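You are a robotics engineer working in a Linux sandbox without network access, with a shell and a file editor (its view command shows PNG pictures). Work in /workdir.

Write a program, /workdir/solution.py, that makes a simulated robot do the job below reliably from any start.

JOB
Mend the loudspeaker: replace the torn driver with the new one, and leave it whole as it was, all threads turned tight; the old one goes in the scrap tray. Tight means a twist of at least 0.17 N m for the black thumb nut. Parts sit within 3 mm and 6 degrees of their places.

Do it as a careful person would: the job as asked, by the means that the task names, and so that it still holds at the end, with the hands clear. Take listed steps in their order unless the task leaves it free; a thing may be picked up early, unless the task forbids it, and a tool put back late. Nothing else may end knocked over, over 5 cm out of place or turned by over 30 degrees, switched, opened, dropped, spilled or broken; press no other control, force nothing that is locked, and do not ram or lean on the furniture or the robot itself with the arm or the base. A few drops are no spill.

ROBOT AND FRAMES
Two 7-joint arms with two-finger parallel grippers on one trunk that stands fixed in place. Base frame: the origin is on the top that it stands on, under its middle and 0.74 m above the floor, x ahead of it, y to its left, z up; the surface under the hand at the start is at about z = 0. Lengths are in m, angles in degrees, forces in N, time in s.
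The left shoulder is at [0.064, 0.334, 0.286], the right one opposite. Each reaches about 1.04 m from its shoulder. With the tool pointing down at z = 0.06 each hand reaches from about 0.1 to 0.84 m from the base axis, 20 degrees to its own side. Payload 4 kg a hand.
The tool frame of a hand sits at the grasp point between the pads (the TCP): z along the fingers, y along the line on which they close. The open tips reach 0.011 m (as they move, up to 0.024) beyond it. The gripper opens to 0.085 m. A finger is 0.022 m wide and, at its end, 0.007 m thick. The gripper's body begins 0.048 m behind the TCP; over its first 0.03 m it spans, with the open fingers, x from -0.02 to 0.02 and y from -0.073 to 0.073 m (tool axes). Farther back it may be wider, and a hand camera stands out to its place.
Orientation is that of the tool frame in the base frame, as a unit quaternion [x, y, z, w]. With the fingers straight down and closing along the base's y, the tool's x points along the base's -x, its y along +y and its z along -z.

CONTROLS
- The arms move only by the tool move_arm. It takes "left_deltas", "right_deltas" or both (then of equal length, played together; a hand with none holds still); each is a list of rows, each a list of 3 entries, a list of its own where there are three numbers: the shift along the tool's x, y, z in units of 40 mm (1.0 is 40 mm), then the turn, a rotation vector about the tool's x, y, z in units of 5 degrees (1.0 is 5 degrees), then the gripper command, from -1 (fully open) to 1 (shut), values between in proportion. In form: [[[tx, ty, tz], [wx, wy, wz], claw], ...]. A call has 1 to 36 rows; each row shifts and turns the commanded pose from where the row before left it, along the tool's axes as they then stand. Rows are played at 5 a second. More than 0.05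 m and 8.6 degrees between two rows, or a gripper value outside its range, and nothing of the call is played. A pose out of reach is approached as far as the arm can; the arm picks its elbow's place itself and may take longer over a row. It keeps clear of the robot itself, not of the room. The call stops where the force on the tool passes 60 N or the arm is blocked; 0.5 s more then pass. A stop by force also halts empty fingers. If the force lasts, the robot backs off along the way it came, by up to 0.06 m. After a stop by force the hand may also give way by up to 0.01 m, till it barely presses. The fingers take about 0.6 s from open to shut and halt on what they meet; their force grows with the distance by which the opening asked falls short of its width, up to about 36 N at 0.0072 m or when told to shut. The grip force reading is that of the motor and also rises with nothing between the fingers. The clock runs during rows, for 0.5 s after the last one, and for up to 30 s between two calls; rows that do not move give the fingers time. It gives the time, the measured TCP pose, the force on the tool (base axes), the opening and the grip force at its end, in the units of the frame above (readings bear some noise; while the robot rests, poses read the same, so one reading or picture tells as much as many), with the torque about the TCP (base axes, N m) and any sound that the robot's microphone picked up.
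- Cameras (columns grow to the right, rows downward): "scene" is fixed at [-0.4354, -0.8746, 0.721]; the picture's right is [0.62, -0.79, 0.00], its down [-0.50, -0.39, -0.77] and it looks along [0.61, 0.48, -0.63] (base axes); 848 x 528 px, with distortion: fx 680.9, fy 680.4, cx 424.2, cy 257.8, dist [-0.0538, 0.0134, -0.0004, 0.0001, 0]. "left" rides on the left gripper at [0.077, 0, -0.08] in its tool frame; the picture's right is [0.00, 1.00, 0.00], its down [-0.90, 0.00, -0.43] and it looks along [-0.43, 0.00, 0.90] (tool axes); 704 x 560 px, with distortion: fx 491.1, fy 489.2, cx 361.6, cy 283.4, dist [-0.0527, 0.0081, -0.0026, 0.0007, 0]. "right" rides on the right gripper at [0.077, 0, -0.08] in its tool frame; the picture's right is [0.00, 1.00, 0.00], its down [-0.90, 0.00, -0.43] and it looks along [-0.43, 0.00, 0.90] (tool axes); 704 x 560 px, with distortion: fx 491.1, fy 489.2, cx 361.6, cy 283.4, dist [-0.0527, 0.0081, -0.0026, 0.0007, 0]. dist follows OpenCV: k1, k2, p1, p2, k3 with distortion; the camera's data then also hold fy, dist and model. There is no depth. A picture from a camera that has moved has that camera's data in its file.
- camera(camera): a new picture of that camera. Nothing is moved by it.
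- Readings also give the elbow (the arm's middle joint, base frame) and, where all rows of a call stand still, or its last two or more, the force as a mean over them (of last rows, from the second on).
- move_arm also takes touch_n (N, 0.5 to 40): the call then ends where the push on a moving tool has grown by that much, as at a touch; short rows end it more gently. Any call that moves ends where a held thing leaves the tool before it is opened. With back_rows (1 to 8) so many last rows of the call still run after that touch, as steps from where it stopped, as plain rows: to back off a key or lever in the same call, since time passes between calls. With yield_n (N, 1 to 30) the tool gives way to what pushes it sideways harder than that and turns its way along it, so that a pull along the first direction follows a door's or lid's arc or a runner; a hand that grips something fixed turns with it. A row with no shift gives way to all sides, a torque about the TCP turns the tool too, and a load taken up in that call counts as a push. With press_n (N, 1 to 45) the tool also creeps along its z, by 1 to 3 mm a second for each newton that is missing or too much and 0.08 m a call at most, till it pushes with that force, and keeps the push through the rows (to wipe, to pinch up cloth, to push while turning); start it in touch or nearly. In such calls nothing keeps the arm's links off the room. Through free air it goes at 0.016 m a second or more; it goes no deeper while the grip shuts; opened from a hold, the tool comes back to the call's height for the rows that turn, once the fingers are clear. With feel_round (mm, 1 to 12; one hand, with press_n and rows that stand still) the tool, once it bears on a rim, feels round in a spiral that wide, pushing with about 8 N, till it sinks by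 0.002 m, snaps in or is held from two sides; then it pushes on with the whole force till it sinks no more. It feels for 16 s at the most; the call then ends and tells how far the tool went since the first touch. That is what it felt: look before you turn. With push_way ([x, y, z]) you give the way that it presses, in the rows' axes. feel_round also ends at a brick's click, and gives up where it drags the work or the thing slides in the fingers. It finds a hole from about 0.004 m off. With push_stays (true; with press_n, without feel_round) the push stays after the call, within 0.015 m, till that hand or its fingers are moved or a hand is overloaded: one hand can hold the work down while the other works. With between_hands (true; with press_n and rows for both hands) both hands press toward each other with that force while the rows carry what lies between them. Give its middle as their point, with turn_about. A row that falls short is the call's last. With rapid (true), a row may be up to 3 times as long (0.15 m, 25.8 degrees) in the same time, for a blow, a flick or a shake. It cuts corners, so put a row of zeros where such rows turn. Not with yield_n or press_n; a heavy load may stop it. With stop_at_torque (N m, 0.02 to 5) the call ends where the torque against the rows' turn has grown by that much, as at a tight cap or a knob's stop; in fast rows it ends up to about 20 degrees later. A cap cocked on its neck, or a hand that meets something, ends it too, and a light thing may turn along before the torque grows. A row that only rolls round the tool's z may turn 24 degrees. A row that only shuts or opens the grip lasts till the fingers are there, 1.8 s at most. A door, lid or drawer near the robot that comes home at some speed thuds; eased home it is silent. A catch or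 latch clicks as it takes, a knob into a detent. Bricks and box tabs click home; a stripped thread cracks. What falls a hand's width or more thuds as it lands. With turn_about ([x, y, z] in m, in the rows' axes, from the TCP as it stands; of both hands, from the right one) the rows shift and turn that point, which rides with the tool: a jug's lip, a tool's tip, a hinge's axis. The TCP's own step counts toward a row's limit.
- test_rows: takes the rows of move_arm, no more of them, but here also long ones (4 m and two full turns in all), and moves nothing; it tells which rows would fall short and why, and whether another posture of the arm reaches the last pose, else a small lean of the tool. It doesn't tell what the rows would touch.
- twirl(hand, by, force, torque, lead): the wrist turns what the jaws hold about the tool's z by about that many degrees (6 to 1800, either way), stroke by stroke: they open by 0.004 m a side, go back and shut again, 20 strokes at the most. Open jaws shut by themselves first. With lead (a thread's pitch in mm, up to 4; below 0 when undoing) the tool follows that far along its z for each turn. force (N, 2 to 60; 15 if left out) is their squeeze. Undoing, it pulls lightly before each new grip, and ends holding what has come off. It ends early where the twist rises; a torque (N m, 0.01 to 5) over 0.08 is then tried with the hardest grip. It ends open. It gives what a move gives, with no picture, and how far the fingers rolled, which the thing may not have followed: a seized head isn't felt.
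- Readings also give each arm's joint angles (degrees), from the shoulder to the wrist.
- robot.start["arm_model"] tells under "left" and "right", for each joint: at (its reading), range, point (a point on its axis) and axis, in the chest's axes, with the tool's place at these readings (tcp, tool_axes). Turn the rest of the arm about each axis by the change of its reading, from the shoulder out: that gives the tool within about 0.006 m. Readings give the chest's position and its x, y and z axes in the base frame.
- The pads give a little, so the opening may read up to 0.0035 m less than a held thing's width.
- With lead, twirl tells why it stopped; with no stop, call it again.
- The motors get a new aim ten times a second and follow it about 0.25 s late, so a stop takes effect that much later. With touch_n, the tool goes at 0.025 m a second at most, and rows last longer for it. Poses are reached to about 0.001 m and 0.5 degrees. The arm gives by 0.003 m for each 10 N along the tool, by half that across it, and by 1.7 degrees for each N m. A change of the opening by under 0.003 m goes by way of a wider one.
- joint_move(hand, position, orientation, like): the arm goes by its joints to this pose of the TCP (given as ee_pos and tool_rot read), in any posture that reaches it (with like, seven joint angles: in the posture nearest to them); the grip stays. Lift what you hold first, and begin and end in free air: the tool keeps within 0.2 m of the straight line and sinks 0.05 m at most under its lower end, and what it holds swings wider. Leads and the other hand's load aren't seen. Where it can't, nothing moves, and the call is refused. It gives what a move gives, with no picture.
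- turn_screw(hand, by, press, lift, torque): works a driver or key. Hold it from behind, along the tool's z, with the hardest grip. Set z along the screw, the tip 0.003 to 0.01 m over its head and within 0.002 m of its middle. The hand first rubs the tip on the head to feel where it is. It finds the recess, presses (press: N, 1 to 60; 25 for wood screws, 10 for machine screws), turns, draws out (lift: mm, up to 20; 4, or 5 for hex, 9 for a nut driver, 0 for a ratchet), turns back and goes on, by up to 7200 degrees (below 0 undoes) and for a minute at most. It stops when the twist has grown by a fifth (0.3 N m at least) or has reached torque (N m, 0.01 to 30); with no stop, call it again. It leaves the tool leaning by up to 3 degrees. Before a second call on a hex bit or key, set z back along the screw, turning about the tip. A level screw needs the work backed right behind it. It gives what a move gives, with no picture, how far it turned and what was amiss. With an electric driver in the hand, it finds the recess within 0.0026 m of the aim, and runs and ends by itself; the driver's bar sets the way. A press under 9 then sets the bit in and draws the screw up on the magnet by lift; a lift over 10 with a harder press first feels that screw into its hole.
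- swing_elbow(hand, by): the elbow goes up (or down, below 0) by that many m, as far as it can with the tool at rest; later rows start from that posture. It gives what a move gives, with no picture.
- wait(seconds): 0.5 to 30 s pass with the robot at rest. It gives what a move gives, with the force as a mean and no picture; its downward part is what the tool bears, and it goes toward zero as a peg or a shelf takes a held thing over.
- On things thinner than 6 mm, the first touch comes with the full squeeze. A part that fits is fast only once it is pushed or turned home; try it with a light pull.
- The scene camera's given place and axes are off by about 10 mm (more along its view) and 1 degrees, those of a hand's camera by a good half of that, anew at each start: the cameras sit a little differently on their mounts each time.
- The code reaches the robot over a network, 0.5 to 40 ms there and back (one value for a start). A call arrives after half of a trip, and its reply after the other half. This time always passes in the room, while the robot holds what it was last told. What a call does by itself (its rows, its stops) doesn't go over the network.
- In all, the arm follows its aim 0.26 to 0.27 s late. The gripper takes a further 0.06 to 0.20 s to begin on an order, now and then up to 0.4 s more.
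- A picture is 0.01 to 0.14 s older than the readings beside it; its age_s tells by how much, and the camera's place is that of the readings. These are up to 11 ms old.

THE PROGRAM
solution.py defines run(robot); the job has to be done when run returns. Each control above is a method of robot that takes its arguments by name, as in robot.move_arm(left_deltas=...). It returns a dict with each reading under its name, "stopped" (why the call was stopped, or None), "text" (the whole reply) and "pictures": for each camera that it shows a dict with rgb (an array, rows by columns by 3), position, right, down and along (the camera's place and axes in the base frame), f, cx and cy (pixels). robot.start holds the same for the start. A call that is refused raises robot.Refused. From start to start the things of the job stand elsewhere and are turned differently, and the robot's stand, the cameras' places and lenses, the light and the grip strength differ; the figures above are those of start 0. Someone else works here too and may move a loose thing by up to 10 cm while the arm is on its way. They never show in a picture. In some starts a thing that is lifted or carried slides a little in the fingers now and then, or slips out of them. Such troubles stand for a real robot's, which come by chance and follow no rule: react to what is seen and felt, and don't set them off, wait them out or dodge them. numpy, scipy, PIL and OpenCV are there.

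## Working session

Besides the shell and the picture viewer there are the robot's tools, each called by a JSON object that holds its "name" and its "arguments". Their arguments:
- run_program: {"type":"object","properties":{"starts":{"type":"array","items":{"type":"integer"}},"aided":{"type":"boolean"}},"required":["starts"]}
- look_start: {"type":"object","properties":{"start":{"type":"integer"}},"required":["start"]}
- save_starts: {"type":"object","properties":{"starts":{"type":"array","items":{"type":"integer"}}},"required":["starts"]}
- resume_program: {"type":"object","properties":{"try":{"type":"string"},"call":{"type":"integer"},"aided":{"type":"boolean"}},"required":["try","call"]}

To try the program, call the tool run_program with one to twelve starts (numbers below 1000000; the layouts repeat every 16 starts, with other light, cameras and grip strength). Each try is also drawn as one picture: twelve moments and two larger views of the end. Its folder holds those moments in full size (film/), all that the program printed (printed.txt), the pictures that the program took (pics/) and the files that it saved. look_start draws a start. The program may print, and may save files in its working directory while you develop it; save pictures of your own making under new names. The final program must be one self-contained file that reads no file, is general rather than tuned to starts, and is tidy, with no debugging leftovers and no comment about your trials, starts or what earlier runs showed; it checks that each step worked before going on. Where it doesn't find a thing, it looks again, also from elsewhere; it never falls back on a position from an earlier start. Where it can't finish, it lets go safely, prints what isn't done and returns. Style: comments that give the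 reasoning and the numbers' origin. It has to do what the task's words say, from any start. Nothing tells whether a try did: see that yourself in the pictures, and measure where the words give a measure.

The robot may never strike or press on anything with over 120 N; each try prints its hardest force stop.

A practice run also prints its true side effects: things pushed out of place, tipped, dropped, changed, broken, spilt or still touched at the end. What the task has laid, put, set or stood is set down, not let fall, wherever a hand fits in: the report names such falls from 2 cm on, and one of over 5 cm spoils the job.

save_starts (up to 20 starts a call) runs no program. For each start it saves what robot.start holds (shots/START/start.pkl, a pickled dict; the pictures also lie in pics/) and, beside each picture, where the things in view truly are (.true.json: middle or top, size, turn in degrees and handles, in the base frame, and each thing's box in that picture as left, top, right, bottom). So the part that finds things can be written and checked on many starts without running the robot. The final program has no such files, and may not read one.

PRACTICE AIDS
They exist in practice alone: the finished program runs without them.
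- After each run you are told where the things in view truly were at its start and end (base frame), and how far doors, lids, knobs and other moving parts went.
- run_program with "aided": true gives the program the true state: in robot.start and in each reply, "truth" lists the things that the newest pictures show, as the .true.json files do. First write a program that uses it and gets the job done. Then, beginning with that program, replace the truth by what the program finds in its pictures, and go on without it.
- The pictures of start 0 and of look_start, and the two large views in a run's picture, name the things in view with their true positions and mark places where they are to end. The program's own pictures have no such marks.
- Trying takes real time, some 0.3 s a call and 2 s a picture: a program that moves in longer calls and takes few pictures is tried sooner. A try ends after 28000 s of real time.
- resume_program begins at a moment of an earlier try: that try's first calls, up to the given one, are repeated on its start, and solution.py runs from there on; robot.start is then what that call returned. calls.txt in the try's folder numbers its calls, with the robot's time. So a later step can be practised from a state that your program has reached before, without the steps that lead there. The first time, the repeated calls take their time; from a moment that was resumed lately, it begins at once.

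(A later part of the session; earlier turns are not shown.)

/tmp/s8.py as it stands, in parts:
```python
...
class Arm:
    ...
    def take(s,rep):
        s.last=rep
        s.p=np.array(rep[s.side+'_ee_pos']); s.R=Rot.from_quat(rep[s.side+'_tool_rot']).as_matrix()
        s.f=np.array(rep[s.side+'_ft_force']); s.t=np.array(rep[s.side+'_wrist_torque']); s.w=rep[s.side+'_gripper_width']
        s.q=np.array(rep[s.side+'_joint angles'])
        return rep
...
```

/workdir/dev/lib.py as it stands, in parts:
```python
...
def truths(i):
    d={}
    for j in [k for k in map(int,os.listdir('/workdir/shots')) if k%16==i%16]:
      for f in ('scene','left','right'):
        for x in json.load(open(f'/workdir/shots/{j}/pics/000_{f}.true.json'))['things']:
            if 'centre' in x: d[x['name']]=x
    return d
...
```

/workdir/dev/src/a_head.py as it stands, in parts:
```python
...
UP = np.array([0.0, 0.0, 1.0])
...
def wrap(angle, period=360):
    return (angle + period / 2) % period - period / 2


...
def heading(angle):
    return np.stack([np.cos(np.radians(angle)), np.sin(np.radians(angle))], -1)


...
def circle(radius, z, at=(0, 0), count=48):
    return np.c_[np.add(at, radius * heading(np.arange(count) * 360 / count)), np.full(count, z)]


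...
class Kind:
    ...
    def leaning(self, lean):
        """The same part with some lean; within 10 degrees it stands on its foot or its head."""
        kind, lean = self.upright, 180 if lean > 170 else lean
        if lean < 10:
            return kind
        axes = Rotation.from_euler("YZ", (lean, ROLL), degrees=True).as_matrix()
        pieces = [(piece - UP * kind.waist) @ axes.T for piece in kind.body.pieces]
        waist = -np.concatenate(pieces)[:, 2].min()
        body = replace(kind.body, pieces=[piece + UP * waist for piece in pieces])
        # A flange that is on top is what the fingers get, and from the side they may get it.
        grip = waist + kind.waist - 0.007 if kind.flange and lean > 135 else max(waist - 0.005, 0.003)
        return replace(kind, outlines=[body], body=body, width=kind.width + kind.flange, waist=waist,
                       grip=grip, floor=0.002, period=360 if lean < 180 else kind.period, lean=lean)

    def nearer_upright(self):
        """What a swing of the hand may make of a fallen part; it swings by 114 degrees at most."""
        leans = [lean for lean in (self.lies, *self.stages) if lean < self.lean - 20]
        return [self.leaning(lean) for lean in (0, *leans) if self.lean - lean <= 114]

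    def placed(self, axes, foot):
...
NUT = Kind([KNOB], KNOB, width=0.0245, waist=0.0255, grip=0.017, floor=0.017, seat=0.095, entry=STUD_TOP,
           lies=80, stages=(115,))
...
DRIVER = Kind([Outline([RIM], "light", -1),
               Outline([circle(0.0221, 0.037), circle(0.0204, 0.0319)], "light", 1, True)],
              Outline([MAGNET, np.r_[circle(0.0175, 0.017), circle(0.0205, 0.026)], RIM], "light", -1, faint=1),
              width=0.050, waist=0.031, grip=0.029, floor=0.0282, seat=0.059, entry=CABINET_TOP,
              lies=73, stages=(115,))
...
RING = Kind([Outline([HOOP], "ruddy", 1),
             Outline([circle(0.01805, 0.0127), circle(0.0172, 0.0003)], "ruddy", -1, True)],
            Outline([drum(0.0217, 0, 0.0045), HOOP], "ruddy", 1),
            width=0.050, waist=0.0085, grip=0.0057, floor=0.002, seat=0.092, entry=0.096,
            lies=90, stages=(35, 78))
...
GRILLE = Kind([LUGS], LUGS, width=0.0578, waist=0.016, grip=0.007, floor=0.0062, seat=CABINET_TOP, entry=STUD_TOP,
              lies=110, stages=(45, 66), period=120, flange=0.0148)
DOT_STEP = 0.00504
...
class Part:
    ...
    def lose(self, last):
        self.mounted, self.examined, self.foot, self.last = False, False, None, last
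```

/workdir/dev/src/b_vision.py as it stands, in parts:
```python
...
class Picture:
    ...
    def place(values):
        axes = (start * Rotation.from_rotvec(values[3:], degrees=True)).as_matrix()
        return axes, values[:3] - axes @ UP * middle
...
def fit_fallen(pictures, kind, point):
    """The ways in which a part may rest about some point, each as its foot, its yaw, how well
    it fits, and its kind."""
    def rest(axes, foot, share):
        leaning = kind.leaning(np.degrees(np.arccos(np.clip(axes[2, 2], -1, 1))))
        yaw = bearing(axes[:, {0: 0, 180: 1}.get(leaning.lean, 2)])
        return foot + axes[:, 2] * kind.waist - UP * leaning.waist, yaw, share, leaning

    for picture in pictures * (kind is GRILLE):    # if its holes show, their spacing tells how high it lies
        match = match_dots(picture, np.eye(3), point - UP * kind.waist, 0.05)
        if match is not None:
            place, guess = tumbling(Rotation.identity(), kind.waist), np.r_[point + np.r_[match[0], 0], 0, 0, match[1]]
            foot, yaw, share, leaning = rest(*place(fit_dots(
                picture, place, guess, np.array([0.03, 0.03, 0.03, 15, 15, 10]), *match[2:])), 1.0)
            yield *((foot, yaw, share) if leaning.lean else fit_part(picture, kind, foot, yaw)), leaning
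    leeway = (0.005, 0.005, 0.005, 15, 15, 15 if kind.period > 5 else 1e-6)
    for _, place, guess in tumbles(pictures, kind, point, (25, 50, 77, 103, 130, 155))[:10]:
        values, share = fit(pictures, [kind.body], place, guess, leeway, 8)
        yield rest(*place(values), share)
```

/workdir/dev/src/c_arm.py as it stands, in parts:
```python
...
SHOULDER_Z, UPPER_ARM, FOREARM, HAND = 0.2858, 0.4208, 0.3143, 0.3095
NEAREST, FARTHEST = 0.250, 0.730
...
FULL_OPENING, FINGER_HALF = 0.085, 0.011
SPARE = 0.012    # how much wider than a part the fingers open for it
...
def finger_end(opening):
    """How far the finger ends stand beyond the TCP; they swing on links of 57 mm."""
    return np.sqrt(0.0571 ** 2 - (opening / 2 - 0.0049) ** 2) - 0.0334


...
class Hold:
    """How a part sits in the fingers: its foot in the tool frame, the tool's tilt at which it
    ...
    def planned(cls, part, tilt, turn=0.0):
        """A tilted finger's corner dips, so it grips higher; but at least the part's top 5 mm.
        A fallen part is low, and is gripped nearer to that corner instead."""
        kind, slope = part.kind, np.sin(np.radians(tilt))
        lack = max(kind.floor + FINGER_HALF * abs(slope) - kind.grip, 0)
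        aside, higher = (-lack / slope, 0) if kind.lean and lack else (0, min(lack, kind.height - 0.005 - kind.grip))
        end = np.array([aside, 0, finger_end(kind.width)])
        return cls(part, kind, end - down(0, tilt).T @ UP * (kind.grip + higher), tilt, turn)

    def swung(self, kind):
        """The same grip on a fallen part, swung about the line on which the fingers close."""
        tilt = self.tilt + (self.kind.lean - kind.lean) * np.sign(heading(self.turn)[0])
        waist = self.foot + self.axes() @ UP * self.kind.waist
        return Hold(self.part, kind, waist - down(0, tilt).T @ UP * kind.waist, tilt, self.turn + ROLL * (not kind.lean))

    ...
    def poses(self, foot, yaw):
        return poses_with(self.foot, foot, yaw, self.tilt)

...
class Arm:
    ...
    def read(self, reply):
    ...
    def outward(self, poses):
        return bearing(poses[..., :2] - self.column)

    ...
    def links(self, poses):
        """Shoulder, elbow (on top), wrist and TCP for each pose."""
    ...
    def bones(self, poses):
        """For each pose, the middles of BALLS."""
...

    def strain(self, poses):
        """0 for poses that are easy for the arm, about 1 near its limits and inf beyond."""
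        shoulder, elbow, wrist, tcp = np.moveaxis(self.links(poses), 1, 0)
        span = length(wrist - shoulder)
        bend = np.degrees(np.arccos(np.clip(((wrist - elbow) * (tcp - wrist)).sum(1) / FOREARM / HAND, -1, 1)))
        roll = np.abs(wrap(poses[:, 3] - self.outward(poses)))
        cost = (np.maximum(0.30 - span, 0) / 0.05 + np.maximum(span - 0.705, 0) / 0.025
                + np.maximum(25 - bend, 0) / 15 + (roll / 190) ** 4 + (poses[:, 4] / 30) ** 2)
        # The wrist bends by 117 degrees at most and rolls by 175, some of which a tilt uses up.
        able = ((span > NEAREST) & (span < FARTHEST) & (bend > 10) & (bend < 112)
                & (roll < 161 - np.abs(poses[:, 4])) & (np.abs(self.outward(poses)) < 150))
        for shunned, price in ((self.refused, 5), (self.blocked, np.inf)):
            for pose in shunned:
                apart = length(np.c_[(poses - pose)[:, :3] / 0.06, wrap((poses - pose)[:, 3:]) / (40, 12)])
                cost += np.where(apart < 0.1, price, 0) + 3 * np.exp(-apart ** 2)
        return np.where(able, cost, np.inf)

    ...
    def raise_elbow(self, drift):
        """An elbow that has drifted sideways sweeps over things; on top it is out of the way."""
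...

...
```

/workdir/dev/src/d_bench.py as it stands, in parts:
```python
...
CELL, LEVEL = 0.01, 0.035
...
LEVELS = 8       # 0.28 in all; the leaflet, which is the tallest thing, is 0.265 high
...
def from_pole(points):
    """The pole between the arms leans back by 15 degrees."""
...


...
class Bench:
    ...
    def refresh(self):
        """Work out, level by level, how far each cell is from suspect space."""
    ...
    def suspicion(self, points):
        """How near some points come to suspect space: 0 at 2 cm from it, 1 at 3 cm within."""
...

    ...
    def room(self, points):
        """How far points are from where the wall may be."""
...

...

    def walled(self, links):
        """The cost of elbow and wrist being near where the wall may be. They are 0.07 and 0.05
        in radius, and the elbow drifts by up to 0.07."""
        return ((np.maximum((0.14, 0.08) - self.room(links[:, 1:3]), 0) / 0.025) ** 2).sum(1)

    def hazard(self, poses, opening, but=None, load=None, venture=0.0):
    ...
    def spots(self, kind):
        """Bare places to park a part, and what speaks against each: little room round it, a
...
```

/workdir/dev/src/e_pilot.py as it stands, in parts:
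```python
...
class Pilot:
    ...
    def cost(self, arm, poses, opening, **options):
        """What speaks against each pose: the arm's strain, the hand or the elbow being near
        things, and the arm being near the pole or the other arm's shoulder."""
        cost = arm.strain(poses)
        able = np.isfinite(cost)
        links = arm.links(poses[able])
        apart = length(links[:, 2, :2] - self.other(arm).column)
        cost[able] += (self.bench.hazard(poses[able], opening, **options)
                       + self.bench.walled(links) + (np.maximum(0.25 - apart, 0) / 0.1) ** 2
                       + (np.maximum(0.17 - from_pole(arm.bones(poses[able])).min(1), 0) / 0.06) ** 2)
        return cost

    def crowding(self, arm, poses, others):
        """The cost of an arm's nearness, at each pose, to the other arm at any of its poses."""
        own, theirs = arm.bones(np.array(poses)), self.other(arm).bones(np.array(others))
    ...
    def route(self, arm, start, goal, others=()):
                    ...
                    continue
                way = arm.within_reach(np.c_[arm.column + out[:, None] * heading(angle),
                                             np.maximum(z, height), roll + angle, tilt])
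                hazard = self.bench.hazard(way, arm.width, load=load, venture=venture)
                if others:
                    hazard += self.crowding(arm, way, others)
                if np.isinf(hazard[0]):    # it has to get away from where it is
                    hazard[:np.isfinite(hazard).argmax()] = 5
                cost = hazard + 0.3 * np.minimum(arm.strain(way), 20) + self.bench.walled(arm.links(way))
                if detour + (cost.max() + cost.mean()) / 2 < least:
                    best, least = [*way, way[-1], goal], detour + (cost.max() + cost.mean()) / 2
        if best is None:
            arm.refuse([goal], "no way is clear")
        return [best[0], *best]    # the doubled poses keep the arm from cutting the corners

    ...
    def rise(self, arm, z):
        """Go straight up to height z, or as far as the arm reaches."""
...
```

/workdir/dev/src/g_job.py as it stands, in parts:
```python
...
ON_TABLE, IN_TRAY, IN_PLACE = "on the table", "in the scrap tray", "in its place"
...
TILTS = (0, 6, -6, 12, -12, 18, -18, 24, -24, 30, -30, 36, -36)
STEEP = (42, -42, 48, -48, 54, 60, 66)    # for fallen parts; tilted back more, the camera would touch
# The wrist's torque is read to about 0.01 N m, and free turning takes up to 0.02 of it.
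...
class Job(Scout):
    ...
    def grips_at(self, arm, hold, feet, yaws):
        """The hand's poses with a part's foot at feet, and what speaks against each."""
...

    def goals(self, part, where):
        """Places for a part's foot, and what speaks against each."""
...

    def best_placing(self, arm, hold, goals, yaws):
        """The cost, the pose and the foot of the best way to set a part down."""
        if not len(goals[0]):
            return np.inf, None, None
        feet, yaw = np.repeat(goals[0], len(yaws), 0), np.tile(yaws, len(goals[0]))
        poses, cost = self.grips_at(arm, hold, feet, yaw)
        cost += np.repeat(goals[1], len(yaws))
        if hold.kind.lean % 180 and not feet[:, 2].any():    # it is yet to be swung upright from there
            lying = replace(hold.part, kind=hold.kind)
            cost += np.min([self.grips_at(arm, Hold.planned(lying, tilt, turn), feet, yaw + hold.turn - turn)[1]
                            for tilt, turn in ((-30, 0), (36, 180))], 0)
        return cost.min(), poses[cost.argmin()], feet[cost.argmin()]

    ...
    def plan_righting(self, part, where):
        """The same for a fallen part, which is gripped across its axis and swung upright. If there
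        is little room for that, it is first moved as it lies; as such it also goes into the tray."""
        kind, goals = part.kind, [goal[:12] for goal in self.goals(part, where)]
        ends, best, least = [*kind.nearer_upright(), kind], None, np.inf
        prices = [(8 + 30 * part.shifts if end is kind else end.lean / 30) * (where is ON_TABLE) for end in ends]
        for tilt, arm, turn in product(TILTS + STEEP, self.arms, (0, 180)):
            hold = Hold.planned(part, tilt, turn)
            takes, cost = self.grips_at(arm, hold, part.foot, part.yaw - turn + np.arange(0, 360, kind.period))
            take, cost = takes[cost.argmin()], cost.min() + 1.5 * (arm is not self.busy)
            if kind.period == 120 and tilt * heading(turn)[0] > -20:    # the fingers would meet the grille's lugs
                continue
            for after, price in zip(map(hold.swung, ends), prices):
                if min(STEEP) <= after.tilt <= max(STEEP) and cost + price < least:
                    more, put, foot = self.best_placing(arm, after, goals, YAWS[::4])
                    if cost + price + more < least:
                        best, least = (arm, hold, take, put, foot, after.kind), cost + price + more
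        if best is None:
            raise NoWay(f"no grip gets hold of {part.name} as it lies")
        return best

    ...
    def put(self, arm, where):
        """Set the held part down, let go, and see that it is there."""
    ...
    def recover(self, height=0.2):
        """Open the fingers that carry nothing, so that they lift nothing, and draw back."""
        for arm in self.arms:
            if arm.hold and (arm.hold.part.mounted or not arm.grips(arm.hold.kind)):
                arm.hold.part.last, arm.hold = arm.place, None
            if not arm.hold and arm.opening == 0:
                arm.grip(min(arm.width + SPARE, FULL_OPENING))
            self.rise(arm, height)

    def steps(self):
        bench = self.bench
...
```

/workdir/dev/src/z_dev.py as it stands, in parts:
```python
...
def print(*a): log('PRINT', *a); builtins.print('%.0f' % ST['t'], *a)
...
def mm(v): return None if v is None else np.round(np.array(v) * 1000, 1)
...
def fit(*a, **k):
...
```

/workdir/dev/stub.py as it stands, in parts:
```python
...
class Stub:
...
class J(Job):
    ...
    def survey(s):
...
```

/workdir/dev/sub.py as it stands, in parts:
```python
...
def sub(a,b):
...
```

```bash
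cd /workdir; grep -n -e STOP -e Trying -e plan_pick runs/021_start186/log.txt | sed 's/  */ /g' | cut -c1-210 | tail -32; echo; grep -e STOP -e Trying -e "plan_pick.*grille" runs/021_start183/log.txt | sed 's/  */ /g' | cut -c1-210 | tail -22
```

```text
147:1050.2 plan_pick the grille on the table left (46.5 -202.2 30.1 y-184.4 t24.0) (244.5 -396.3 30.1 y-140.0 t24.0) lean 180->180
166:1141.2 plan_pick the grille on the table right (241.9 -408.4 29.4 y101.2 t30.0) (256.6 134.0 44.0 y-20.0 t-40.0) lean 180->110
177:1210.5 STOP stopped in row 20 (right hand): the arm was blocked (forearm on something outside); the commanded pose is now the measured one [0.2275, 0.1025, 0.0602] [0.0, 0.2, -0.9] 0.074
179:1210.5 PRINT Trying to extra 4: stopped in row 20 (right hand): the arm was blocked (forearm on something outside); the commanded pose is now the measured one
239:1297.6 plan_pick the grille on the table right (112.3 146.0 30.1 y45.2 t-24.0) (244.5 -403.7 30.1 y-40.0 t-24.0) lean 180->180
242:1297.6 plan_pick the grille on the table right (112.3 146.0 30.1 y45.2 t-24.0) (264.5 176.3 30.1 y-40.0 t-24.0) lean 180->180
281:1374.9 plan_pick the grille on the table right (188.1 180.0 29.4 y179.5 t30.0) (288.8 -384.7 44.0 y60.0 t-40.0) lean 180->110
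353:1511.6 plan_pick the grille on the table right (110.6 155.3 30.1 y121.2 t24.0) (282.9 175.0 30.1 y120.0 t24.0) lean 180->180
389:1588.5 plan_pick the grille on the table right (224.6 134.3 29.4 y120.0 t30.0) (288.8 -384.7 44.0 y60.0 t-40.0) lean 180->110
441:1700.1 plan_pick the grille on the table right (111.8 157.7 30.1 y114.4 t24.0) (282.9 175.0 30.1 y120.0 t24.0) lean 180->180
476:1770.0 PRINT Trying to extra 4: the grille does not stand up
478:1781.3 plan_pick the grille on the table right (210.8 140.1 27.6 y180.8 t-42.0) (272.4 -413.1 45.7 y60.0 t28.0) lean 180->110
505:1796.4 plan_pick the grille on the table right (224.0 134.1 29.4 y120.8 t30.0) (288.8 -384.7 44.0 y60.0 t-40.0) lean 180->110
565:1879.5 plan_pick the grille on the table right (119.2 148.7 30.1 y127.0 t24.0) (282.9 175.0 30.1 y120.0 t24.0) lean 180->180
603:1956.8 plan_pick the grille on the table right (224.1 134.3 29.4 y120.0 t30.0) (288.8 -384.7 44.0 y60.0 t-40.0) lean 180->110
663:2073.2 plan_pick the grille on the table right (112.8 148.3 30.1 y120.1 t24.0) (282.9 175.0 30.1 y120.0 t24.0) lean 180->180
666:2073.2 plan_pick the grille on the table right (112.8 158.3 30.1 y60.1 t-24.0) (244.5 -403.7 30.1 y-40.0 t-24.0) lean 180->180
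669:2073.2 plan_pick the grille on the table right (115.2 144.1 26.6 y120.1 t48.0) (273.1 192.0 46.3 y120.0 t-22.0) lean 180->110
672:2073.2 plan_pick the grille on the table left (112.8 148.3 30.1 y-59.9 t-24.0) (282.9 175.0 30.1 y-60.0 t-24.0) lean 180->180
716:2168.1 plan_pick the grille on the table left (222.2 135.4 30.1 y-37.0 t-24.0) (38.7 160.0 43.0 y-180.0 t46.0) lean 180->110
741:2224.3 STOP stopped in row 2 (left hand): the arm was blocked (upper arm on something outside); the commanded pose is now the measured one [0.0399, 0.1576, 0.0645] [-0.3, 0.5, -0.4] 0.0728
743:2224.3 PRINT Trying to extra 4: stopped in row 2 (left hand): the arm was blocked (upper arm on something outside); the commanded pose is now the measured one
744:2225.4 STOP stopped in row 3 (left hand): the arm was blocked; the commanded pose is now the measured one [0.0342, 0.1585, 0.0734] [-0.2, 1.4, 0.0] 0.0728
746:2225.4 PRINT Trying to extra 4: stopped in row 3 (left hand): the arm was blocked; the commanded pose is now the measured one
747:2226.4 STOP stopped in row 3 (left hand): the arm was blocked (upper arm on something outside); the commanded pose is now the measured one [0.0315, 0.1582, 0.076] [0.2, -0.1, -0.3] 0.0728
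749:2226.4 PRINT Trying to extra 4: stopped in row 3 (left hand): the arm was blocked (upper arm on something outside); the commanded pose is now the measured one
750:2227.4 STOP stopped in row 3 (left hand): the arm was blocked (upper arm on something outside); the commanded pose is now the measured one [0.0272, 0.1591, 0.0799] [0.2, 0.3, -0.8] 0.0728
752:2227.4 PRINT Trying to extra 4: stopped in row 3 (left hand): the arm was blocked (upper arm on something outside); the commanded pose is now the measured one
753:2228.4 STOP stopped in row 3 (left hand): the arm was blocked (upper arm on something outside); the commanded pose is now the measured one [0.0226, 0.1597, 0.0841] [-0.7, -0.3, -1.4] 0.0728
755:2228.4 PRINT Trying to extra 4: stopped in row 3 (left hand): the arm was blocked (upper arm on something outside); the commanded pose is now the measured one
774:2274.8 STOP stopped in row 6 (left hand): the arm was blocked (upper arm on something outside); the commanded pose is now the measured one [0.2143, 0.0387, 0.313] [-0.2, 0.1, 1.1] 0.0844
778:2279.2 PRINT Trying to take the hands away: stopped in row 6 (left hand): the arm was blocked (upper arm on something outside); the commanded pose is now the measured one

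 907.8 plan_pick the grille on the table right (238.8 -353.1 112.1 y30.0 t-18.0) (601.0 -385.6 27.1 y-80.0 t-18.0) lean 0->0
 954.4 plan_pick the grille on the table right (600.5 -389.7 27.6 y-90.0 t-30.0) (84.6 -152.0 27.6 y60.0 t-30.0) lean 0->0
 993.2 PRINT Trying to extra 4: the right arm fell short
1009.8 plan_pick the grille on the table right (599.5 -389.1 27.6 y-90.0 t-30.0) (84.6 -152.0 27.6 y60.0 t-30.0) lean 0->0
1096.5 plan_pick the grille on the table right (39.7 -153.3 30.1 y37.4 t-24.0) (601.0 -385.7 30.1 y-80.0 t-24.0) lean 180->180
1178.8 plan_pick the grille on the table right (590.5 -377.8 24.1 y-17.7 t60.0) (701.9 -269.2 47.2 y80.0 t-10.0) lean 180->110
1217.1 STOP stopped in row 7 (right hand): the held thing left the tool; the commanded pose is now the measured one [0.5905, -0.3778, 0.0614] [-0.4, -1.0, 0.0] 0.0001
1217.1 PRINT Trying to extra 4: it left the fingers
1255.8 plan_pick the grille on the table right (583.3 -392.8 24.1 y-21.9 t60.0) (745.5 -310.5 47.2 y60.0 t-10.0) lean 180->110
1351.7 plan_pick the grille on the table right (648.1 -357.1 30.1 y-38.2 t-24.0) (82.9 -155.0 30.1 y60.0 t-24.0) lean 180->180
1351.7 plan_pick the grille on the table right (644.4 -347.7 30.1 y-98.2 t24.0) (794.2 -320.0 30.1 y-0.0 t24.0) lean 180->180
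1433.0 plan_pick the grille on the table right (636.8 -431.1 26.6 y64.6 t48.0) (677.6 -266.4 46.3 y100.0 t-22.0) lean 180->110
1433.0 plan_pick the grille on the table right (636.8 -431.1 26.6 y-115.4 t-48.0) (677.6 -266.4 46.3 y-80.0 t22.0) lean 180->110
1468.6 PRINT Trying to extra 4: the right arm fell short
1470.0 plan_pick the grille on the table right (636.8 -431.1 26.6 y64.6 t48.0) (677.6 -266.4 46.3 y100.0 t-22.0) lean 180->110
1519.4 PRINT Trying to extra 4: the right arm fell short
1523.7 PRINT Trying to extra 4: the right arm fell short
1527.2 PRINT Trying to take the hands away: the right arm fell short
1565.1 STOP stopped in row 32 (right hand): the held thing left the tool; the commanded pose is now the measured one [0.6379, -0.3932, 0.0698] [-0.1, 0.1, -0.2] 0.0001
1565.1 PRINT Trying to take the hands away: it left the fingers
```

```bash
cd /workdir; cat /tmp/t4.py; cat dev/p5.py; cat dev/stub.py; ls runs/020_start160 | head -30 | tr '\n' ' '
```

```text
import sys; sys.argv=['x','0']
exec(open('/workdir/dev/stub.py').read())
for i,pos in ((9,(0.22,-0.08)),(9,(0.3,-0.5)),(6,(0.6725,-0.29))):
  for kind,lean,yaw in ((NUT,180,0),(NUT,80,21),(DRIVER,73,55),(DRIVER,180,0),(GRILLE,180,66),(GRILLE,110,20),(GRILLE,110,140),(GRILLE,20,20),(RING,180,0),(RING,90,30),(RING,20,30)):
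    r=Stub(i); j=J(r); r.job=j; j.T=truths(i); j.layout=i; j.normal=45; j.survey(); b=j.bench
    p={NUT:b.nuts[0],DRIVER:b.new,GRILLE:b.grille,RING:b.ring}[kind]; p.lose(None); p.kind=kind.leaning(lean); p.foot=np.r_[pos,0]; p.yaw=yaw; b.refresh(); o=[]
    for p.shifts in (0,):
        try: t=time.time(); arm,h,take,put,foot,end=j.plan_righting(p,ON_TABLE); o.append(f'{arm.side} t{take[4]:.0f} -> {f(put)} lean {end.lean} {time.time()-t:.0f}s')
        except NoWay as e: o.append('none')
    print(i,pos,p.name,lean,yaw,o)
def tosser(name):
    done = []
    def toss(job):
        part = getattr(job.bench, name); rng = ST.setdefault('rng', np.random.default_rng(int(job.robot.start['pictures']['scene']['f'] * 1000)))
        if not done:
            done.append(1); log('TOSS', name); ST['step'] = 99; ST.setdefault('dropped', set()).update([(99, part.name)])
            arm = job.pick(part, ON_TABLE, [(a, t) for a in job.arms for t in (-30, -36)])
            def go():
                feet, cost = job.bench.spots(GRILLE); feet, cost = feet[:15], cost[:15]; yaws = YAWS[::3]
                for tilt in (rng.choice([66, 78, 84]), 66, 54):
                    poses = arm.unwound(np.c_[np.repeat(feet, len(yaws), 0) + UP * 0.07, np.tile(yaws, len(feet)), np.full(len(feet) * len(yaws), tilt)])
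                    c = job.cost(arm, poses, arm.width) + 2 * np.repeat(cost, len(yaws))
                    if c.min() < 30: break
                job.travel(arm, poses[c.argmin()])
            persist(go)
            log('INJECT DROP', part.name, 'lean', arm.pose[4] - arm.hold.tilt, mm(arm.place))
            arm.grip(arm.width + 0.025); arm.hold = None; part.last = arm.place; job.recover()
        job.bring(part, ON_TABLE)
    return toss
def recheck(job):
    for nut in job.bench.nuts[:2]:
        arm, hold, low, high = job.grip_nut(nut)
        if arm.pose[3] - low < 16: job.regrip(arm, hold, high)
        out = []; y0 = arm.measured()[3]
        for k in range(6):
            job.robot.camera(camera=arm.side); t = true_of('nut', nut.foot)
            rs = []
            for _ in range(8): arm.read(job.robot.wait(seconds=0.5)); rs.append(arm.torque)
            out.append('%.1f:%.3f:%s' % (y0 - arm.measured()[3], np.mean(rs), t and t[1]))
            job.stroke(arm, hold, arm.pose[3] - 2)
        log('RECHECK', nut.name, ' '.join(out))
        arm.grip(NUT.width + SPARE); job.rise(arm, arm.pose[2] + 0.035)
# planner test with a perfect stub robot, things from the truth
exec(open('/workdir/dev/lib.py').read())
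import sys
class Stub:
    class Refused(Exception): pass
    def __init__(s,i):
        s.start=load(f'/workdir/shots/{i}/start.pkl'); s.st=dict(s.start); s.t=0; s.job=None
    def test_rows(s,**k): 
        assert len(list(k.values())[0])<=36
        return {'text':'every row is in reach'}
    def wait(s,seconds): return s.st
    def swing_elbow(s,hand,by): s.st[hand+'_joint angles'][2]=0; return s.st
    def move_arm(s,touch_n=None,stop_at_torque=None,**k):
        (key,rows),=k.items(); side=key[:-7]; p=np.array(s.st[side+'_ee_pos']); R=Rotation.from_quat(s.st[side+'_tool_rot']); s.st['stopped']=None
        arm=[a for a in s.job.arms if a.side==side][0]; assert 1<=len(rows)<=36; s.t+=0.5+0.2*len(rows)
        for sh,tu,c in rows:
            assert length(np.array(sh))*0.04<=0.05 and length(np.array(tu))*5<=8.6,(sh,tu)
            p=p+R.apply(np.array(sh)*0.04); R=R*Rotation.from_rotvec(np.array(tu)*5,degrees=True)
        if touch_n and arm.hold and rows[-1][0][2]>0: p[2]+=0.006; s.st['stopped']='asked line'
        s.st[side+'_wrist_torque']=[0,0,max(0,(25-s.part.undone)*0.006) if hasattr(s,'part') else 0]
        y=bearing(R.as_matrix()[:,1])+90
        s.st[side+"_ee_pos"]=p; s.st[side+"_elbow"]=arm.links(np.r_[p,y,0][None])[0,1]; s.st[side+'_tool_rot']=R.as_quat(); s.st[side+'_gripper_width']=(1-c)/2*0.085 if c<1 else s.part.kind.width
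        q=list(s.st[side+'_joint angles']); q[6]=arm.hand*wrap(y-bearing(p[:2]-arm.column)); s.st[side+'_joint angles']=q
        return s.st
def f(p): return '(%.3f %.3f %.3f y%.0f t%.0f)'%tuple(p)
class J(Job):
    def look(s,arm): return None
    def see_cabinet(s,p): return True
    def see_tray(s,p): return True
    def see_part(s,p,q): return True
    def see_hold(s,a,p): pass
    def calibrate(s,arm): arm.mount+=1e-6
    def aim(s,arm,where,foot,yaw): return foot,yaw
    def shut(s,arm,part): s.robot.part=part; super().shut(arm,part)
    def plan_pick(s,part,where,ch):
        t=time.time(); r=super().plan_pick(part,where,ch); arm,h,take,put,foot=r
        if arm.mount.any(): print('   pick',part.name,where,arm.side,f(take),f(put),'%.1f %.1f'%(s.grips_at(arm,h,part.foot,take[3])[1][0],s.grips_at(arm,h,foot,put[3])[1][0]),'%.1fs'%(time.time()-t))
        return r
    def plan_turning(s,nut,ch):
        arm,h,y,_=r=super().plan_turning(nut,ch)
        if arm.mount.any() and nut.mounted: print('   turn',nut.name,arm.side,'tilt',h.tilt,'%.0f..%.0f'%(y[0],y[-1]),'%.1f'%s.grips_at(arm,h,nut.foot,y)[1].max())
        return r
    def let_go(s,arm,foot,m):
        if not m and arm.hold.part.kind is NUT: print('        parked',foot[:2])
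        super().let_go(arm,foot,m)
    def drive(s,arm,way,onward=()):
        if V>1 or (V and sys._getframe(1).f_code.co_name=='step_aside'): print('        ',sys._getframe(1).f_code.co_name,arm.side,f(way[-1]),'top %.2f'%max(w[2] for w in way))
        super().drive(arm,way,onward)
    def route(s,arm,a,b,o=()):
        try: return super().route(arm,a,b,o)
        except Replan: raise
    def survey(s):
        b=s.bench; T=s.T; c=T['loudspeaker cabinet']
        b.set_cabinet(np.r_[np.array(c['centre'][:2])+spin(c['yaw'])[:2,:2]@[0,0.0067],c['yaw']])
        t=T.get('scrap tray',dict(centre=[0.13,0.17],yaw=40)); b.tray=np.r_[t['centre'][:2],t['yaw']]; b.new.foot=np.r_[T['new driver']['centre'][:2],0]
        l=T.get('loudspeaker leaflet',dict(centre=[-0.2,-0.15],yaw=90)); lp=np.r_[l['centre'][:2],l['yaw']]
        n=heading(s.normal); d=CELLS[...,:2]@n; back=lp[:2]@n+0.12
        ok=(d<back)&(d>back-0.6)&(length(CELLS[...,:2]-b.cabinet[:2])<0.45)&(from_edges(CELLS,lp,np.array([0.21,0.1]))>0)&~b.footprints(0.01)
        b.empty[:]=ok
        fs=[f for f in sorted(glob.glob('/workdir/runs/*/state_01.pkl')) if int(f.split('_start')[1].split('/')[0])%16==s.layout%16]
        if fs:
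            d=pickle.load(open(fs[-1],'rb')); b.empty=np.unpackbits(d['empty'])[:b.empty.size].reshape(b.empty.shape)>0; b.tray=d['bench']['tray']
        b.covered=~b.empty[0]; b.steepest[:]=0.5
        if fs and 'covered' in d['bench']: b.covered=d['bench']['covered']; b.steepest=d['bench']['steepest']
        b.refresh()
        s.busy=min(s.arms,key=lambda a:length(a.column-b.cabinet[:2])); s.busy.mount+=1e-6
V=int(sys.argv[1])
_r=Arm.refuse
def refuse(s,p,why):
    print("      refuse",s.side,why,f(p[0])); _r(s,p,why)
Arm.refuse=refuse
for i in map(int,sys.argv[2:]):
    r=Stub(i); j=J(r); r.job=j; j.T=truths(i); j.layout=i; j.normal={0:0,5:180,11:180}.get(i,45); print('layout',i); t=time.time(); j.mend(); print('  sim %.0f cpu %.0f'%(r.t,time.time()-t))
calls.txt cam_0010.0.pkl cam_0022.9.pkl cam_0027.4.pkl cam_0035.5.pkl cam_0042.5.pkl cam_0049.8.pkl cam_0054.0.pkl cam_0062.0.pkl cam_0067.2.pkl cam_0079.0.pkl cam_0084.0.pkl cam_0087.6.pkl cam_0094.5.pkl cam_0098.6.pkl cam_0103.7.pkl cam_0108.7.pkl cam_0113.7.pkl cam_0121.7.pkl cam_0292.4.pkl cam_0303.1.pkl cam_0310.6.pkl cam_0317.1.pkl cam_0638.4.pkl cam_0646.0.pkl cam_0653.5.pkl cam_0659.1.pkl cam_0838.6.pkl cam_0849.9.pkl cam_0858.1.pkl 
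```

```bash
cd /workdir; cp -r dev/src dev/src_021; cat dev/sub.py; cat > /tmp/ed.py <<'EOF'
exec(open('/workdir/dev/sub.py').read())
sub("""        # A flange that is on top is what the fingers get, and from the side they may get it.
        grip = waist + kind.waist - 0.007 if kind.flange and lean > 135 else max(waist - 0.005, 0.003)
""", """        # A flange that is on top is what the fingers get, and from the side they may get it.
        grip = waist + (kind.waist - 0.002) * (kind.flange > 0 and lean > 135)
""")
sub("""        \"\"\"What a swing of the hand may make of a fallen part; it swings by 114 degrees at most.\"\"\"
        leans = [lean for lean in (self.lies, *self.stages) if lean < self.lean - 20]
        return [self.leaning(lean) for lean in (0, *leans) if self.lean - lean <= 114]
""", """        \"\"\"What a swing of the hand may make of a fallen part; it swings by 120 degrees at most.\"\"\"
        leans = [lean for lean in (self.lies, *self.stages) if lean < self.lean - 20]
        return [self.leaning(lean) for lean in (0, *leans) if self.lean - lean <= 120]
""")
sub("lies=110, stages=(45, 66), period=120", "lies=180, stages=(60,), period=120")
sub("""        \"\"\"A tilted finger's corner dips, so it grips higher; but at least the part's top 5 mm.
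        A fallen part is low, and is gripped nearer to that corner instead.\"\"\"
        kind, slope = part.kind, np.sin(np.radians(tilt))
        lack = max(kind.floor + FINGER_HALF * abs(slope) - kind.grip, 0)
        aside, higher = (-lack / slope, 0) if kind.lean and lack else (0, min(lack, kind.height - 0.005 - kind.grip))
        end = np.array([aside, 0, finger_end(kind.width)])
""", """        \"\"\"A tilted finger's corner dips, so it grips higher; but at least the part's top 5 mm.
        A fallen part is gripped 5 mm within the finger ends, and nearer to that corner instead.\"\"\"
        kind, (level, slope) = part.kind, heading(tilt)
        bite = min(0.005, kind.grip - 0.003) if kind.lean else 0
        lack = max(kind.floor + bite * level + FINGER_HALF * abs(slope) - kind.grip, 0)
        aside, higher = (-lack / slope, 0) if kind.lean and lack else (0, min(lack, kind.height - 0.005 - kind.grip))
        end = np.array([aside, 0, finger_end(kind.width) - bite])
""")
sub("STEEP = (42, -42, 48, -48, 54, 60, 66)    # for fallen parts; tilted back more, the camera would touch",
    "STEEP = (42, -42, 48, -48, 54, -54, 60, 66, 72)    # for fallen parts; any more, and the hand lies on the table")
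sub("""        # The wrist bends by 117 degrees at most and rolls by 175, some of which a tilt uses up.
        able = ((span > NEAREST) & (span < FARTHEST) & (bend > 10) & (bend < 112)
                & (roll < 161 - np.abs(poses[:, 4])) & (np.abs(self.outward(poses)) < 150))
""", """        # The wrist bends by 117 degrees at most and rolls by 175, some of which a tilt uses up.
        # For a hand that leans sideways by over 37 degrees the arm takes its elbow off the top.
        able = ((span > NEAREST) & (span < FARTHEST) & (bend > 10) & (bend < 112)
                & (roll < 161 - np.abs(poses[:, 4])) & (np.abs(self.outward(poses)) < 150)
                & (np.abs(heading(poses[:, 4])[:, 1] * heading(roll)[:, 1]) < 0.61))
""")
sub("""    def walled(self, links):
        \"\"\"The cost of elbow and wrist being near where the wall may be. They are 0.07 and 0.05
        in radius, and the elbow drifts by up to 0.07.\"\"\"
        return ((np.maximum((0.14, 0.08) - self.room(links[:, 1:3]), 0) / 0.025) ** 2).sum(1)
""", """    def cramped(self, links):
        \"\"\"The cost of elbow and wrist being near where the wall may be, and of a low forearm being
        in suspect space. They are 0.07 and 0.05 in radius, and the elbow drifts by up to 0.07.\"\"\"
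        forearm = np.linspace(links[:, 1], links[:, 2], 7, axis=1) - 0.05 * UP
        girth = (forearm[:, :, None] + circle(0.05, 0, count=6)).reshape(len(links), 42, 3)
        return (((np.maximum((0.14, 0.08) - self.room(links[:, 1:3]), 0) / 0.025) ** 2).sum(1)
                + 20 * self.suspicion(girth) * (forearm[..., 2].min(1) < LEVELS * LEVEL))
""")
sub("self.bench.walled(links)", "self.bench.cramped(links)")
sub("self.bench.walled(arm.links(way))", "self.bench.cramped(arm.links(way))")
sub("""        if hold.kind.lean % 180 and not feet[:, 2].any():    # it is yet to be swung upright from there
            lying = replace(hold.part, kind=hold.kind)
            cost += np.min([self.grips_at(arm, Hold.planned(lying, tilt, turn), feet, yaw + hold.turn - turn)[1]
                            for tilt, turn in ((-30, 0), (36, 180))], 0)
""", """        if hold.kind.lean >= hold.kind.lies and not feet[:, 2].any():    # it is yet to be swung from there
            lying = replace(hold.part, kind=hold.kind)
            cost += np.min([self.grips_at(arm, Hold.planned(lying, tilt, turn), feet, yaw + hold.turn - turn)[1]
                            for tilt, turn in zip((-48, 66) if hold.kind.flange else (-30, 36), (0, 180))], 0)
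""")
sub("""        values, share = fit(pictures, [kind.body], place, guess, leeway, 8)
        yield rest(*place(values), share)
""", """        values, share = fit(pictures, [kind.body], place, guess, leeway, 8)
        if kind is not GRILLE or place(values)[0][2, 2] < 0.85:    # nearer upright, its holes show
            yield rest(*place(values), share)
""")
sub("""                arm.grip(min(arm.width + SPARE, FULL_OPENING))
            self.rise(arm, height)
""", """                arm.grip(min(arm.width + SPARE, FULL_OPENING))
            arm.raise_elbow(0.1)
            self.rise(arm, height)
""")
EOF
python3 /tmp/ed.py; cat dev/lib.py | head -30
```

```text
import glob
def sub(a,b):
    hits=[f for f in sorted(glob.glob('/workdir/dev/src/*.py')) if a in open(f).read()]
    assert len(hits)==1,(a,hits); s=open(hits[0]).read(); assert s.count(a)==1,(a,s.count(a)); open(hits[0],'w').write(s.replace(a,b))
import glob,pickle,json,os,time
exec(''.join(open(f).read() for f in sorted(glob.glob('/workdir/dev/src/[a-y]_*.py'))))
np.set_printoptions(precision=2, suppress=True, linewidth=200)
def load(f): return pickle.load(open(sorted(glob.glob(f))[0],'rb'))
def gamma(p): return (255*(p.data['rgb'][:,:,::-1]/255.)**0.75).astype('u1')
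def tile(ims,cols,sc,out='/tmp/m.png'):
    ims=[cv2.resize(i,None,fx=sc,fy=sc,interpolation=cv2.INTER_AREA) for i in ims]; h=max(i.shape[0] for i in ims); w=max(i.shape[1] for i in ims)
    M=np.zeros((-(-len(ims)//cols)*h,cols*w,3),'u1')
    for k,i in enumerate(ims): M[k//cols*h:k//cols*h+i.shape[0],k%cols*w:k%cols*w+i.shape[1]]=i
    cv2.imwrite(out,M)
def draw(im,p,outlines,axes,foot,col=(0,255,0)):
    for o in outlines:
        for u in p.pixel(rim_points(p,o,axes,foot)[0]@axes.T+foot): cv2.circle(im,tuple(np.clip(np.rint(u),-9,9999).astype(int).tolist()),1,col,-1)
    return im
def truths(i):
    d={}
    for j in [k for k in map(int,os.listdir('/workdir/shots')) if k%16==i%16]:
      for f in ('scene','left','right'):
        for x in json.load(open(f'/workdir/shots/{j}/pics/000_{f}.true.json'))['things']:
            if 'centre' in x: d[x['name']]=x
    return d
def cam(f,mount=None):
    d=load(f); rgb=d['pic']['rgb']
    if rgb.ndim<3: rgb=cv2.imdecode(rgb,cv2.IMREAD_UNCHANGED)
    p=Picture({**d['pic'],'rgb':rgb}, d['mount'] if mount is None else mount)
    if 'hidden' in d: p.hidden=np.unpackbits(d['hidden'])[:p.hidden.size].reshape(p.hidden.shape).copy()
    return p,d
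def label(im,t): cv2.putText(im,t,(6,24),0,0.8,(0,255,255),2); return im
```

```bash
cd /workdir; cat > /tmp/ed.py <<'EOF'
exec(open('/workdir/dev/sub.py').read())
sub("""        roll = np.abs(wrap(poses[:, 3] - self.outward(poses)))
""", """        roll = np.abs(wrap(poses[:, 3] - self.outward(poses)))
        sideways = np.abs(((tcp - wrist)[:, :2] * heading(self.outward(wrist) + 90)).sum(1)) / HAND
""")
sub("""        able = ((span > NEAREST) & (span < FARTHEST) & (bend > 10) & (bend < 112)
                & (roll < 161 - np.abs(poses[:, 4])) & (np.abs(self.outward(poses)) < 150)
                & (np.abs(heading(poses[:, 4])[:, 1] * heading(roll)[:, 1]) < 0.61))
""", """        able = ((span > NEAREST) & (span < FARTHEST) & (bend > 10) & (bend < 112) & (sideways < 0.61)
                & (roll < 161 - np.abs(poses[:, 4])) & (np.abs(self.outward(poses)) < 150))
""")
EOF
python3 /tmp/ed.py; cat > dev/rig.py <<'EOF'
# rig.py kinds layouts : chains of righting plans from random places
import sys; kinds=sys.argv[1].split(','); layouts=list(map(int,sys.argv[2:])); sys.argv=['x','0']
exec(open('/workdir/dev/stub.py').read())
K=dict(n80=(NUT,80),n180=(NUT,180),d73=(DRIVER,73),d180=(DRIVER,180),g180=(GRILLE,180),r180=(RING,180),r90=(RING,90))
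for i in layouts:
  rng=np.random.default_rng(i)
  for name in kinds:
    kind,lean=K[name]
    r=Stub(i); j=J(r); r.job=j; j.T=truths(i); j.layout=i; j.normal={0:0,5:180,11:180}.get(i,45); j.survey(); b=j.bench
    feet,c=b.spots(kind); pos=feet[rng.integers(min(12,len(feet)))]+np.r_[rng.normal(0,0.02,2),0]
    p={NUT:b.nuts[0],DRIVER:b.new,GRILLE:b.grille,RING:b.ring}[kind]; p.lose(None); p.kind=kind.leaning(lean); p.foot=pos; p.yaw=rng.uniform(0,360); b.refresh(); o=[]; t=time.time()
    for _ in range(4):
        try: arm,h,take,put,foot,end=j.plan_righting(p,ON_TABLE)
        except NoWay as e: o.append('none'); break
        a=h.swung(end); c1=j.grips_at(arm,h,p.foot,take[3])[1][0]; c2=j.grips_at(arm,a,foot,put[3])[1][0]
        o.append(f'{arm.side[0]} t{take[4]:.0f} c{c1:.0f} -> t{put[4]:.0f} c{c2:.0f} lean {end.lean}')
        p.shifts=p.shifts+1 if end is p.kind else 0
        p.foot=foot; p.yaw=put[3]+a.turn; p.kind=end if end.lean>=kind.lies else kind
        if end.lean==115: p.kind=kind.leaning(kind.lies)
        b.refresh()
        if not p.kind.lean: break
    print(i,name,pos[:2],' | '.join(o),'%.0fs'%(time.time()-t),flush=True)
EOF
(python3 dev/rig.py g180 0 1 2 3 4 5 6 7 > /tmp/a.txt 2>&1 &  python3 dev/rig.py g180 8 9 10 11 12 13 14 15 > /tmp/b.txt 2>&1; wait); cat /tmp/a.txt /tmp/b.txt
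```

```text
0 g180 [ 0.06 -0.83] r t-24 c1 -> t-24 c1 lean 180 | r t-24 c1 -> t-24 c1 lean 180 | r t-48 c4 -> t72 c8 lean 60 3s
1 g180 [ 0.38 -0.35] r t-24 c1 -> t-24 c1 lean 180 | r t-48 c4 -> t72 c12 lean 60 2s
2 g180 [0.17 0.09] r t-24 c4 -> t-24 c1 lean 180 | l t24 c1 -> t24 c1 lean 180 | l t-48 c4 -> t72 c10 lean 60 3s
3 g180 [ 0.13 -0.03] r t-36 c9 -> t-36 c2 lean 180 | r t-48 c4 -> t72 c25 lean 60 2s
4 g180 [0.18 0.13] r t30 c2 -> t30 c2 lean 180 | r t-48 c4 -> t72 c15 lean 60 2s
5 g180 [ 0.13 -0.12] l t-24 c7 -> t-24 c4 lean 180 | r t-24 c6 -> t-24 c1 lean 180 | r t-48 c4 -> t72 c25 lean 60 3s
6 g180 [ 0.62 -0.35] r t24 c1 -> t24 c1 lean 180 | r t-48 c4 -> t72 c34 lean 60 2s
7 g180 [ 0.61 -0.35] r t24 c3 -> t24 c1 lean 180 | r t-48 c8 -> t72 c9 lean 60 2s
8 g180 [ 0.27 -0.55] r t-24 c1 -> t-24 c1 lean 180 | r t-48 c4 -> t72 c12 lean 60 2s
9 g180 [ 0.18 -0.11] l t24 c3 -> t24 c1 lean 180 | r t30 c2 -> t30 c4 lean 180 | l t-24 c2 -> t-24 c1 lean 180 | r t-48 c32 -> t72 c13 lean 60 5s
10 g180 [0.17 0.  ] r t-24 c1 -> t-24 c1 lean 180 | l t24 c1 -> t24 c1 lean 180 | l t-48 c4 -> t72 c9 lean 60 3s
11 g180 [ 0.03 -0.5 ] r t-24 c1 -> t-24 c2 lean 180 | r t-48 c5 -> t72 c35 lean 60 2s
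12 g180 [ 0.38 -0.55] r t-24 c1 -> t-24 c1 lean 180 | r t-48 c5 -> t72 c9 lean 60 2s
13 g180 [ 0.1  -0.06] r t-24 c9 -> t-24 c1 lean 180 | r t-48 c5 -> t72 c9 lean 60 2s
14 g180 [ 0.18 -0.07] r t-24 c1 -> t-24 c1 lean 180 | r t-24 c1 -> t-24 c1 lean 180 | r t-48 c4 -> t72 c12 lean 60 4s
15 g180 [ 0.56 -0.57] r t24 c2 -> t24 c1 lean 180 | r t-24 c1 -> t-24 c1 lean 180 | r t-24 c1 -> t-24 c1 lean 180 | r t-24 c1 -> t-24 c1 lean 180 4s
```

```bash
cd /workdir; cat > /tmp/ed.py <<'EOF'
exec(open('/workdir/dev/sub.py').read())
sub("""    def cramped(self, links):
        \"\"\"The cost of elbow and wrist being near where the wall may be, and of a low forearm being
        in suspect space. They are 0.07 and 0.05 in radius, and the elbow drifts by up to 0.07.\"\"\"
        forearm = np.linspace(links[:, 1], links[:, 2], 7, axis=1) - 0.05 * UP
        girth = (forearm[:, :, None] + circle(0.05, 0, count=6)).reshape(len(links), 42, 3)
        return (((np.maximum((0.14, 0.08) - self.room(links[:, 1:3]), 0) / 0.025) ** 2).sum(1)
                + 20 * self.suspicion(girth) * (forearm[..., 2].min(1) < LEVELS * LEVEL))
""", """    def walled(self, links):
        \"\"\"The cost of elbow and wrist being near where the wall may be. They are 0.07 and 0.05
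        in radius, and the elbow drifts by up to 0.07.\"\"\"
        return ((np.maximum((0.14, 0.08) - self.room(links[:, 1:3]), 0) / 0.025) ** 2).sum(1)

    def daring(self, links):
        \"\"\"Whether forearm or hand, which lie low if the hand is steep, reach into suspect space.\"\"\"
        spine = np.concatenate([np.linspace(links[:, k], links[:, k + 1], 8, axis=1) for k in (1, 2)], 1)
        girth = spine[:, :-2, None] + circle(0.05, -0.05, count=6)
        return (self.suspicion(girth).max(1) > 0.5) | (self.room(links[:, 1]) < 0.1)
""")
sub("self.bench.cramped(links)", "self.bench.walled(links)")
sub("self.bench.cramped(arm.links(way))", "self.bench.walled(arm.links(way))")
sub("""                       + (np.maximum(0.17 - from_pole(arm.bones(poses[able])).min(1), 0) / 0.06) ** 2)
        return cost
""", """                       + (np.maximum(0.17 - from_pole(arm.bones(poses[able])).min(1), 0) / 0.06) ** 2)
        steep = np.flatnonzero(able & (np.abs(poses[:, 4]) > 40))
        cost[steep[self.bench.daring(arm.links(poses[steep]))]] = np.inf
        return cost
""")
sub("""        kind, goals = part.kind, [goal[:12] for goal in self.goals(part, where)]
        ends, best, least = [*kind.nearer_upright(), kind], None, np.inf
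        prices = [(8 + 30 * part.shifts if end is kind else end.lean / 30) * (where is ON_TABLE) for end in ends]
""", """        kind, goals = part.kind, self.goals(part, where)
        ends, best, least = [*kind.nearer_upright(), kind], None, np.inf
        shift = (25 if kind.flange else 8) + 30 * part.shifts    # a grille's swing is steep anywhere
        prices = [(shift if end is kind else end.lean / 30) * (where is ON_TABLE) for end in ends]
""")
EOF
python3 /tmp/ed.py; (python3 dev/rig.py g180 0 1 2 3 4 5 6 7 > /tmp/a.txt 2>&1 &  python3 dev/rig.py g180 8 9 10 11 12 13 14 15 > /tmp/b.txt 2>&1; wait); cat /tmp/a.txt /tmp/b.txt
```

```text
0 g180 [ 0.06 -0.83] r t-24 c1 -> t-24 c1 lean 180 | r t-48 c4 -> t72 c8 lean 60 3s
1 g180 [ 0.38 -0.35] r t-24 c1 -> t-24 c1 lean 180 | r t-48 c4 -> t72 c8 lean 60 5s
2 g180 [0.17 0.09] l t-48 c5 -> t72 c9 lean 60 2s
3 g180 [ 0.13 -0.03] r t-24 c3 -> t-24 c1 lean 180 | r t-24 c1 -> t-24 c1 lean 180 | r t-24 c1 -> t-24 c1 lean 180 | r t-24 c1 -> t-24 c1 lean 180 9s
4 g180 [0.18 0.13] l t-48 c5 -> t72 c10 lean 60 2s
5 g180 [ 0.13 -0.12] none 1s
6 g180 [ 0.62 -0.35] r t24 c1 -> t24 c1 lean 180 | r t-48 c4 -> t72 c8 lean 60 3s
7 g180 [ 0.61 -0.35] r t24 c3 -> t24 c1 lean 180 | r t-48 c4 -> t72 c9 lean 60 3s
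8 g180 [ 0.27 -0.55] r t-24 c1 -> t-24 c1 lean 180 | r t-48 c4 -> t72 c8 lean 60 3s
9 g180 [ 0.18 -0.11] l t24 c1 -> t24 c1 lean 180 | l t-48 c4 -> t72 c10 lean 60 5s
10 g180 [0.17 0.  ] r t-24 c1 -> t-24 c1 lean 180 | r t-48 c4 -> t72 c9 lean 60 4s
11 g180 [ 0.03 -0.5 ] r t-24 c1 -> t-24 c1 lean 180 | r t-24 c1 -> t-24 c1 lean 180 | r t-24 c1 -> t-24 c1 lean 180 | r t-24 c1 -> t-24 c1 lean 180 6s
12 g180 [ 0.38 -0.55] r t-24 c1 -> t-24 c1 lean 180 | r t-48 c5 -> t72 c9 lean 60 3s
13 g180 [ 0.1  -0.06] r t-24 c5 -> t-24 c1 lean 180 | r t-48 c4 -> t72 c8 lean 60 4s
14 g180 [ 0.18 -0.07] r t-24 c1 -> t-24 c1 lean 180 | r t-48 c4 -> t72 c8 lean 60 4s
15 g180 [ 0.56 -0.57] r t-24 c1 -> t-24 c1 lean 180 | r t-48 c4 -> t72 c8 lean 60 4s
```

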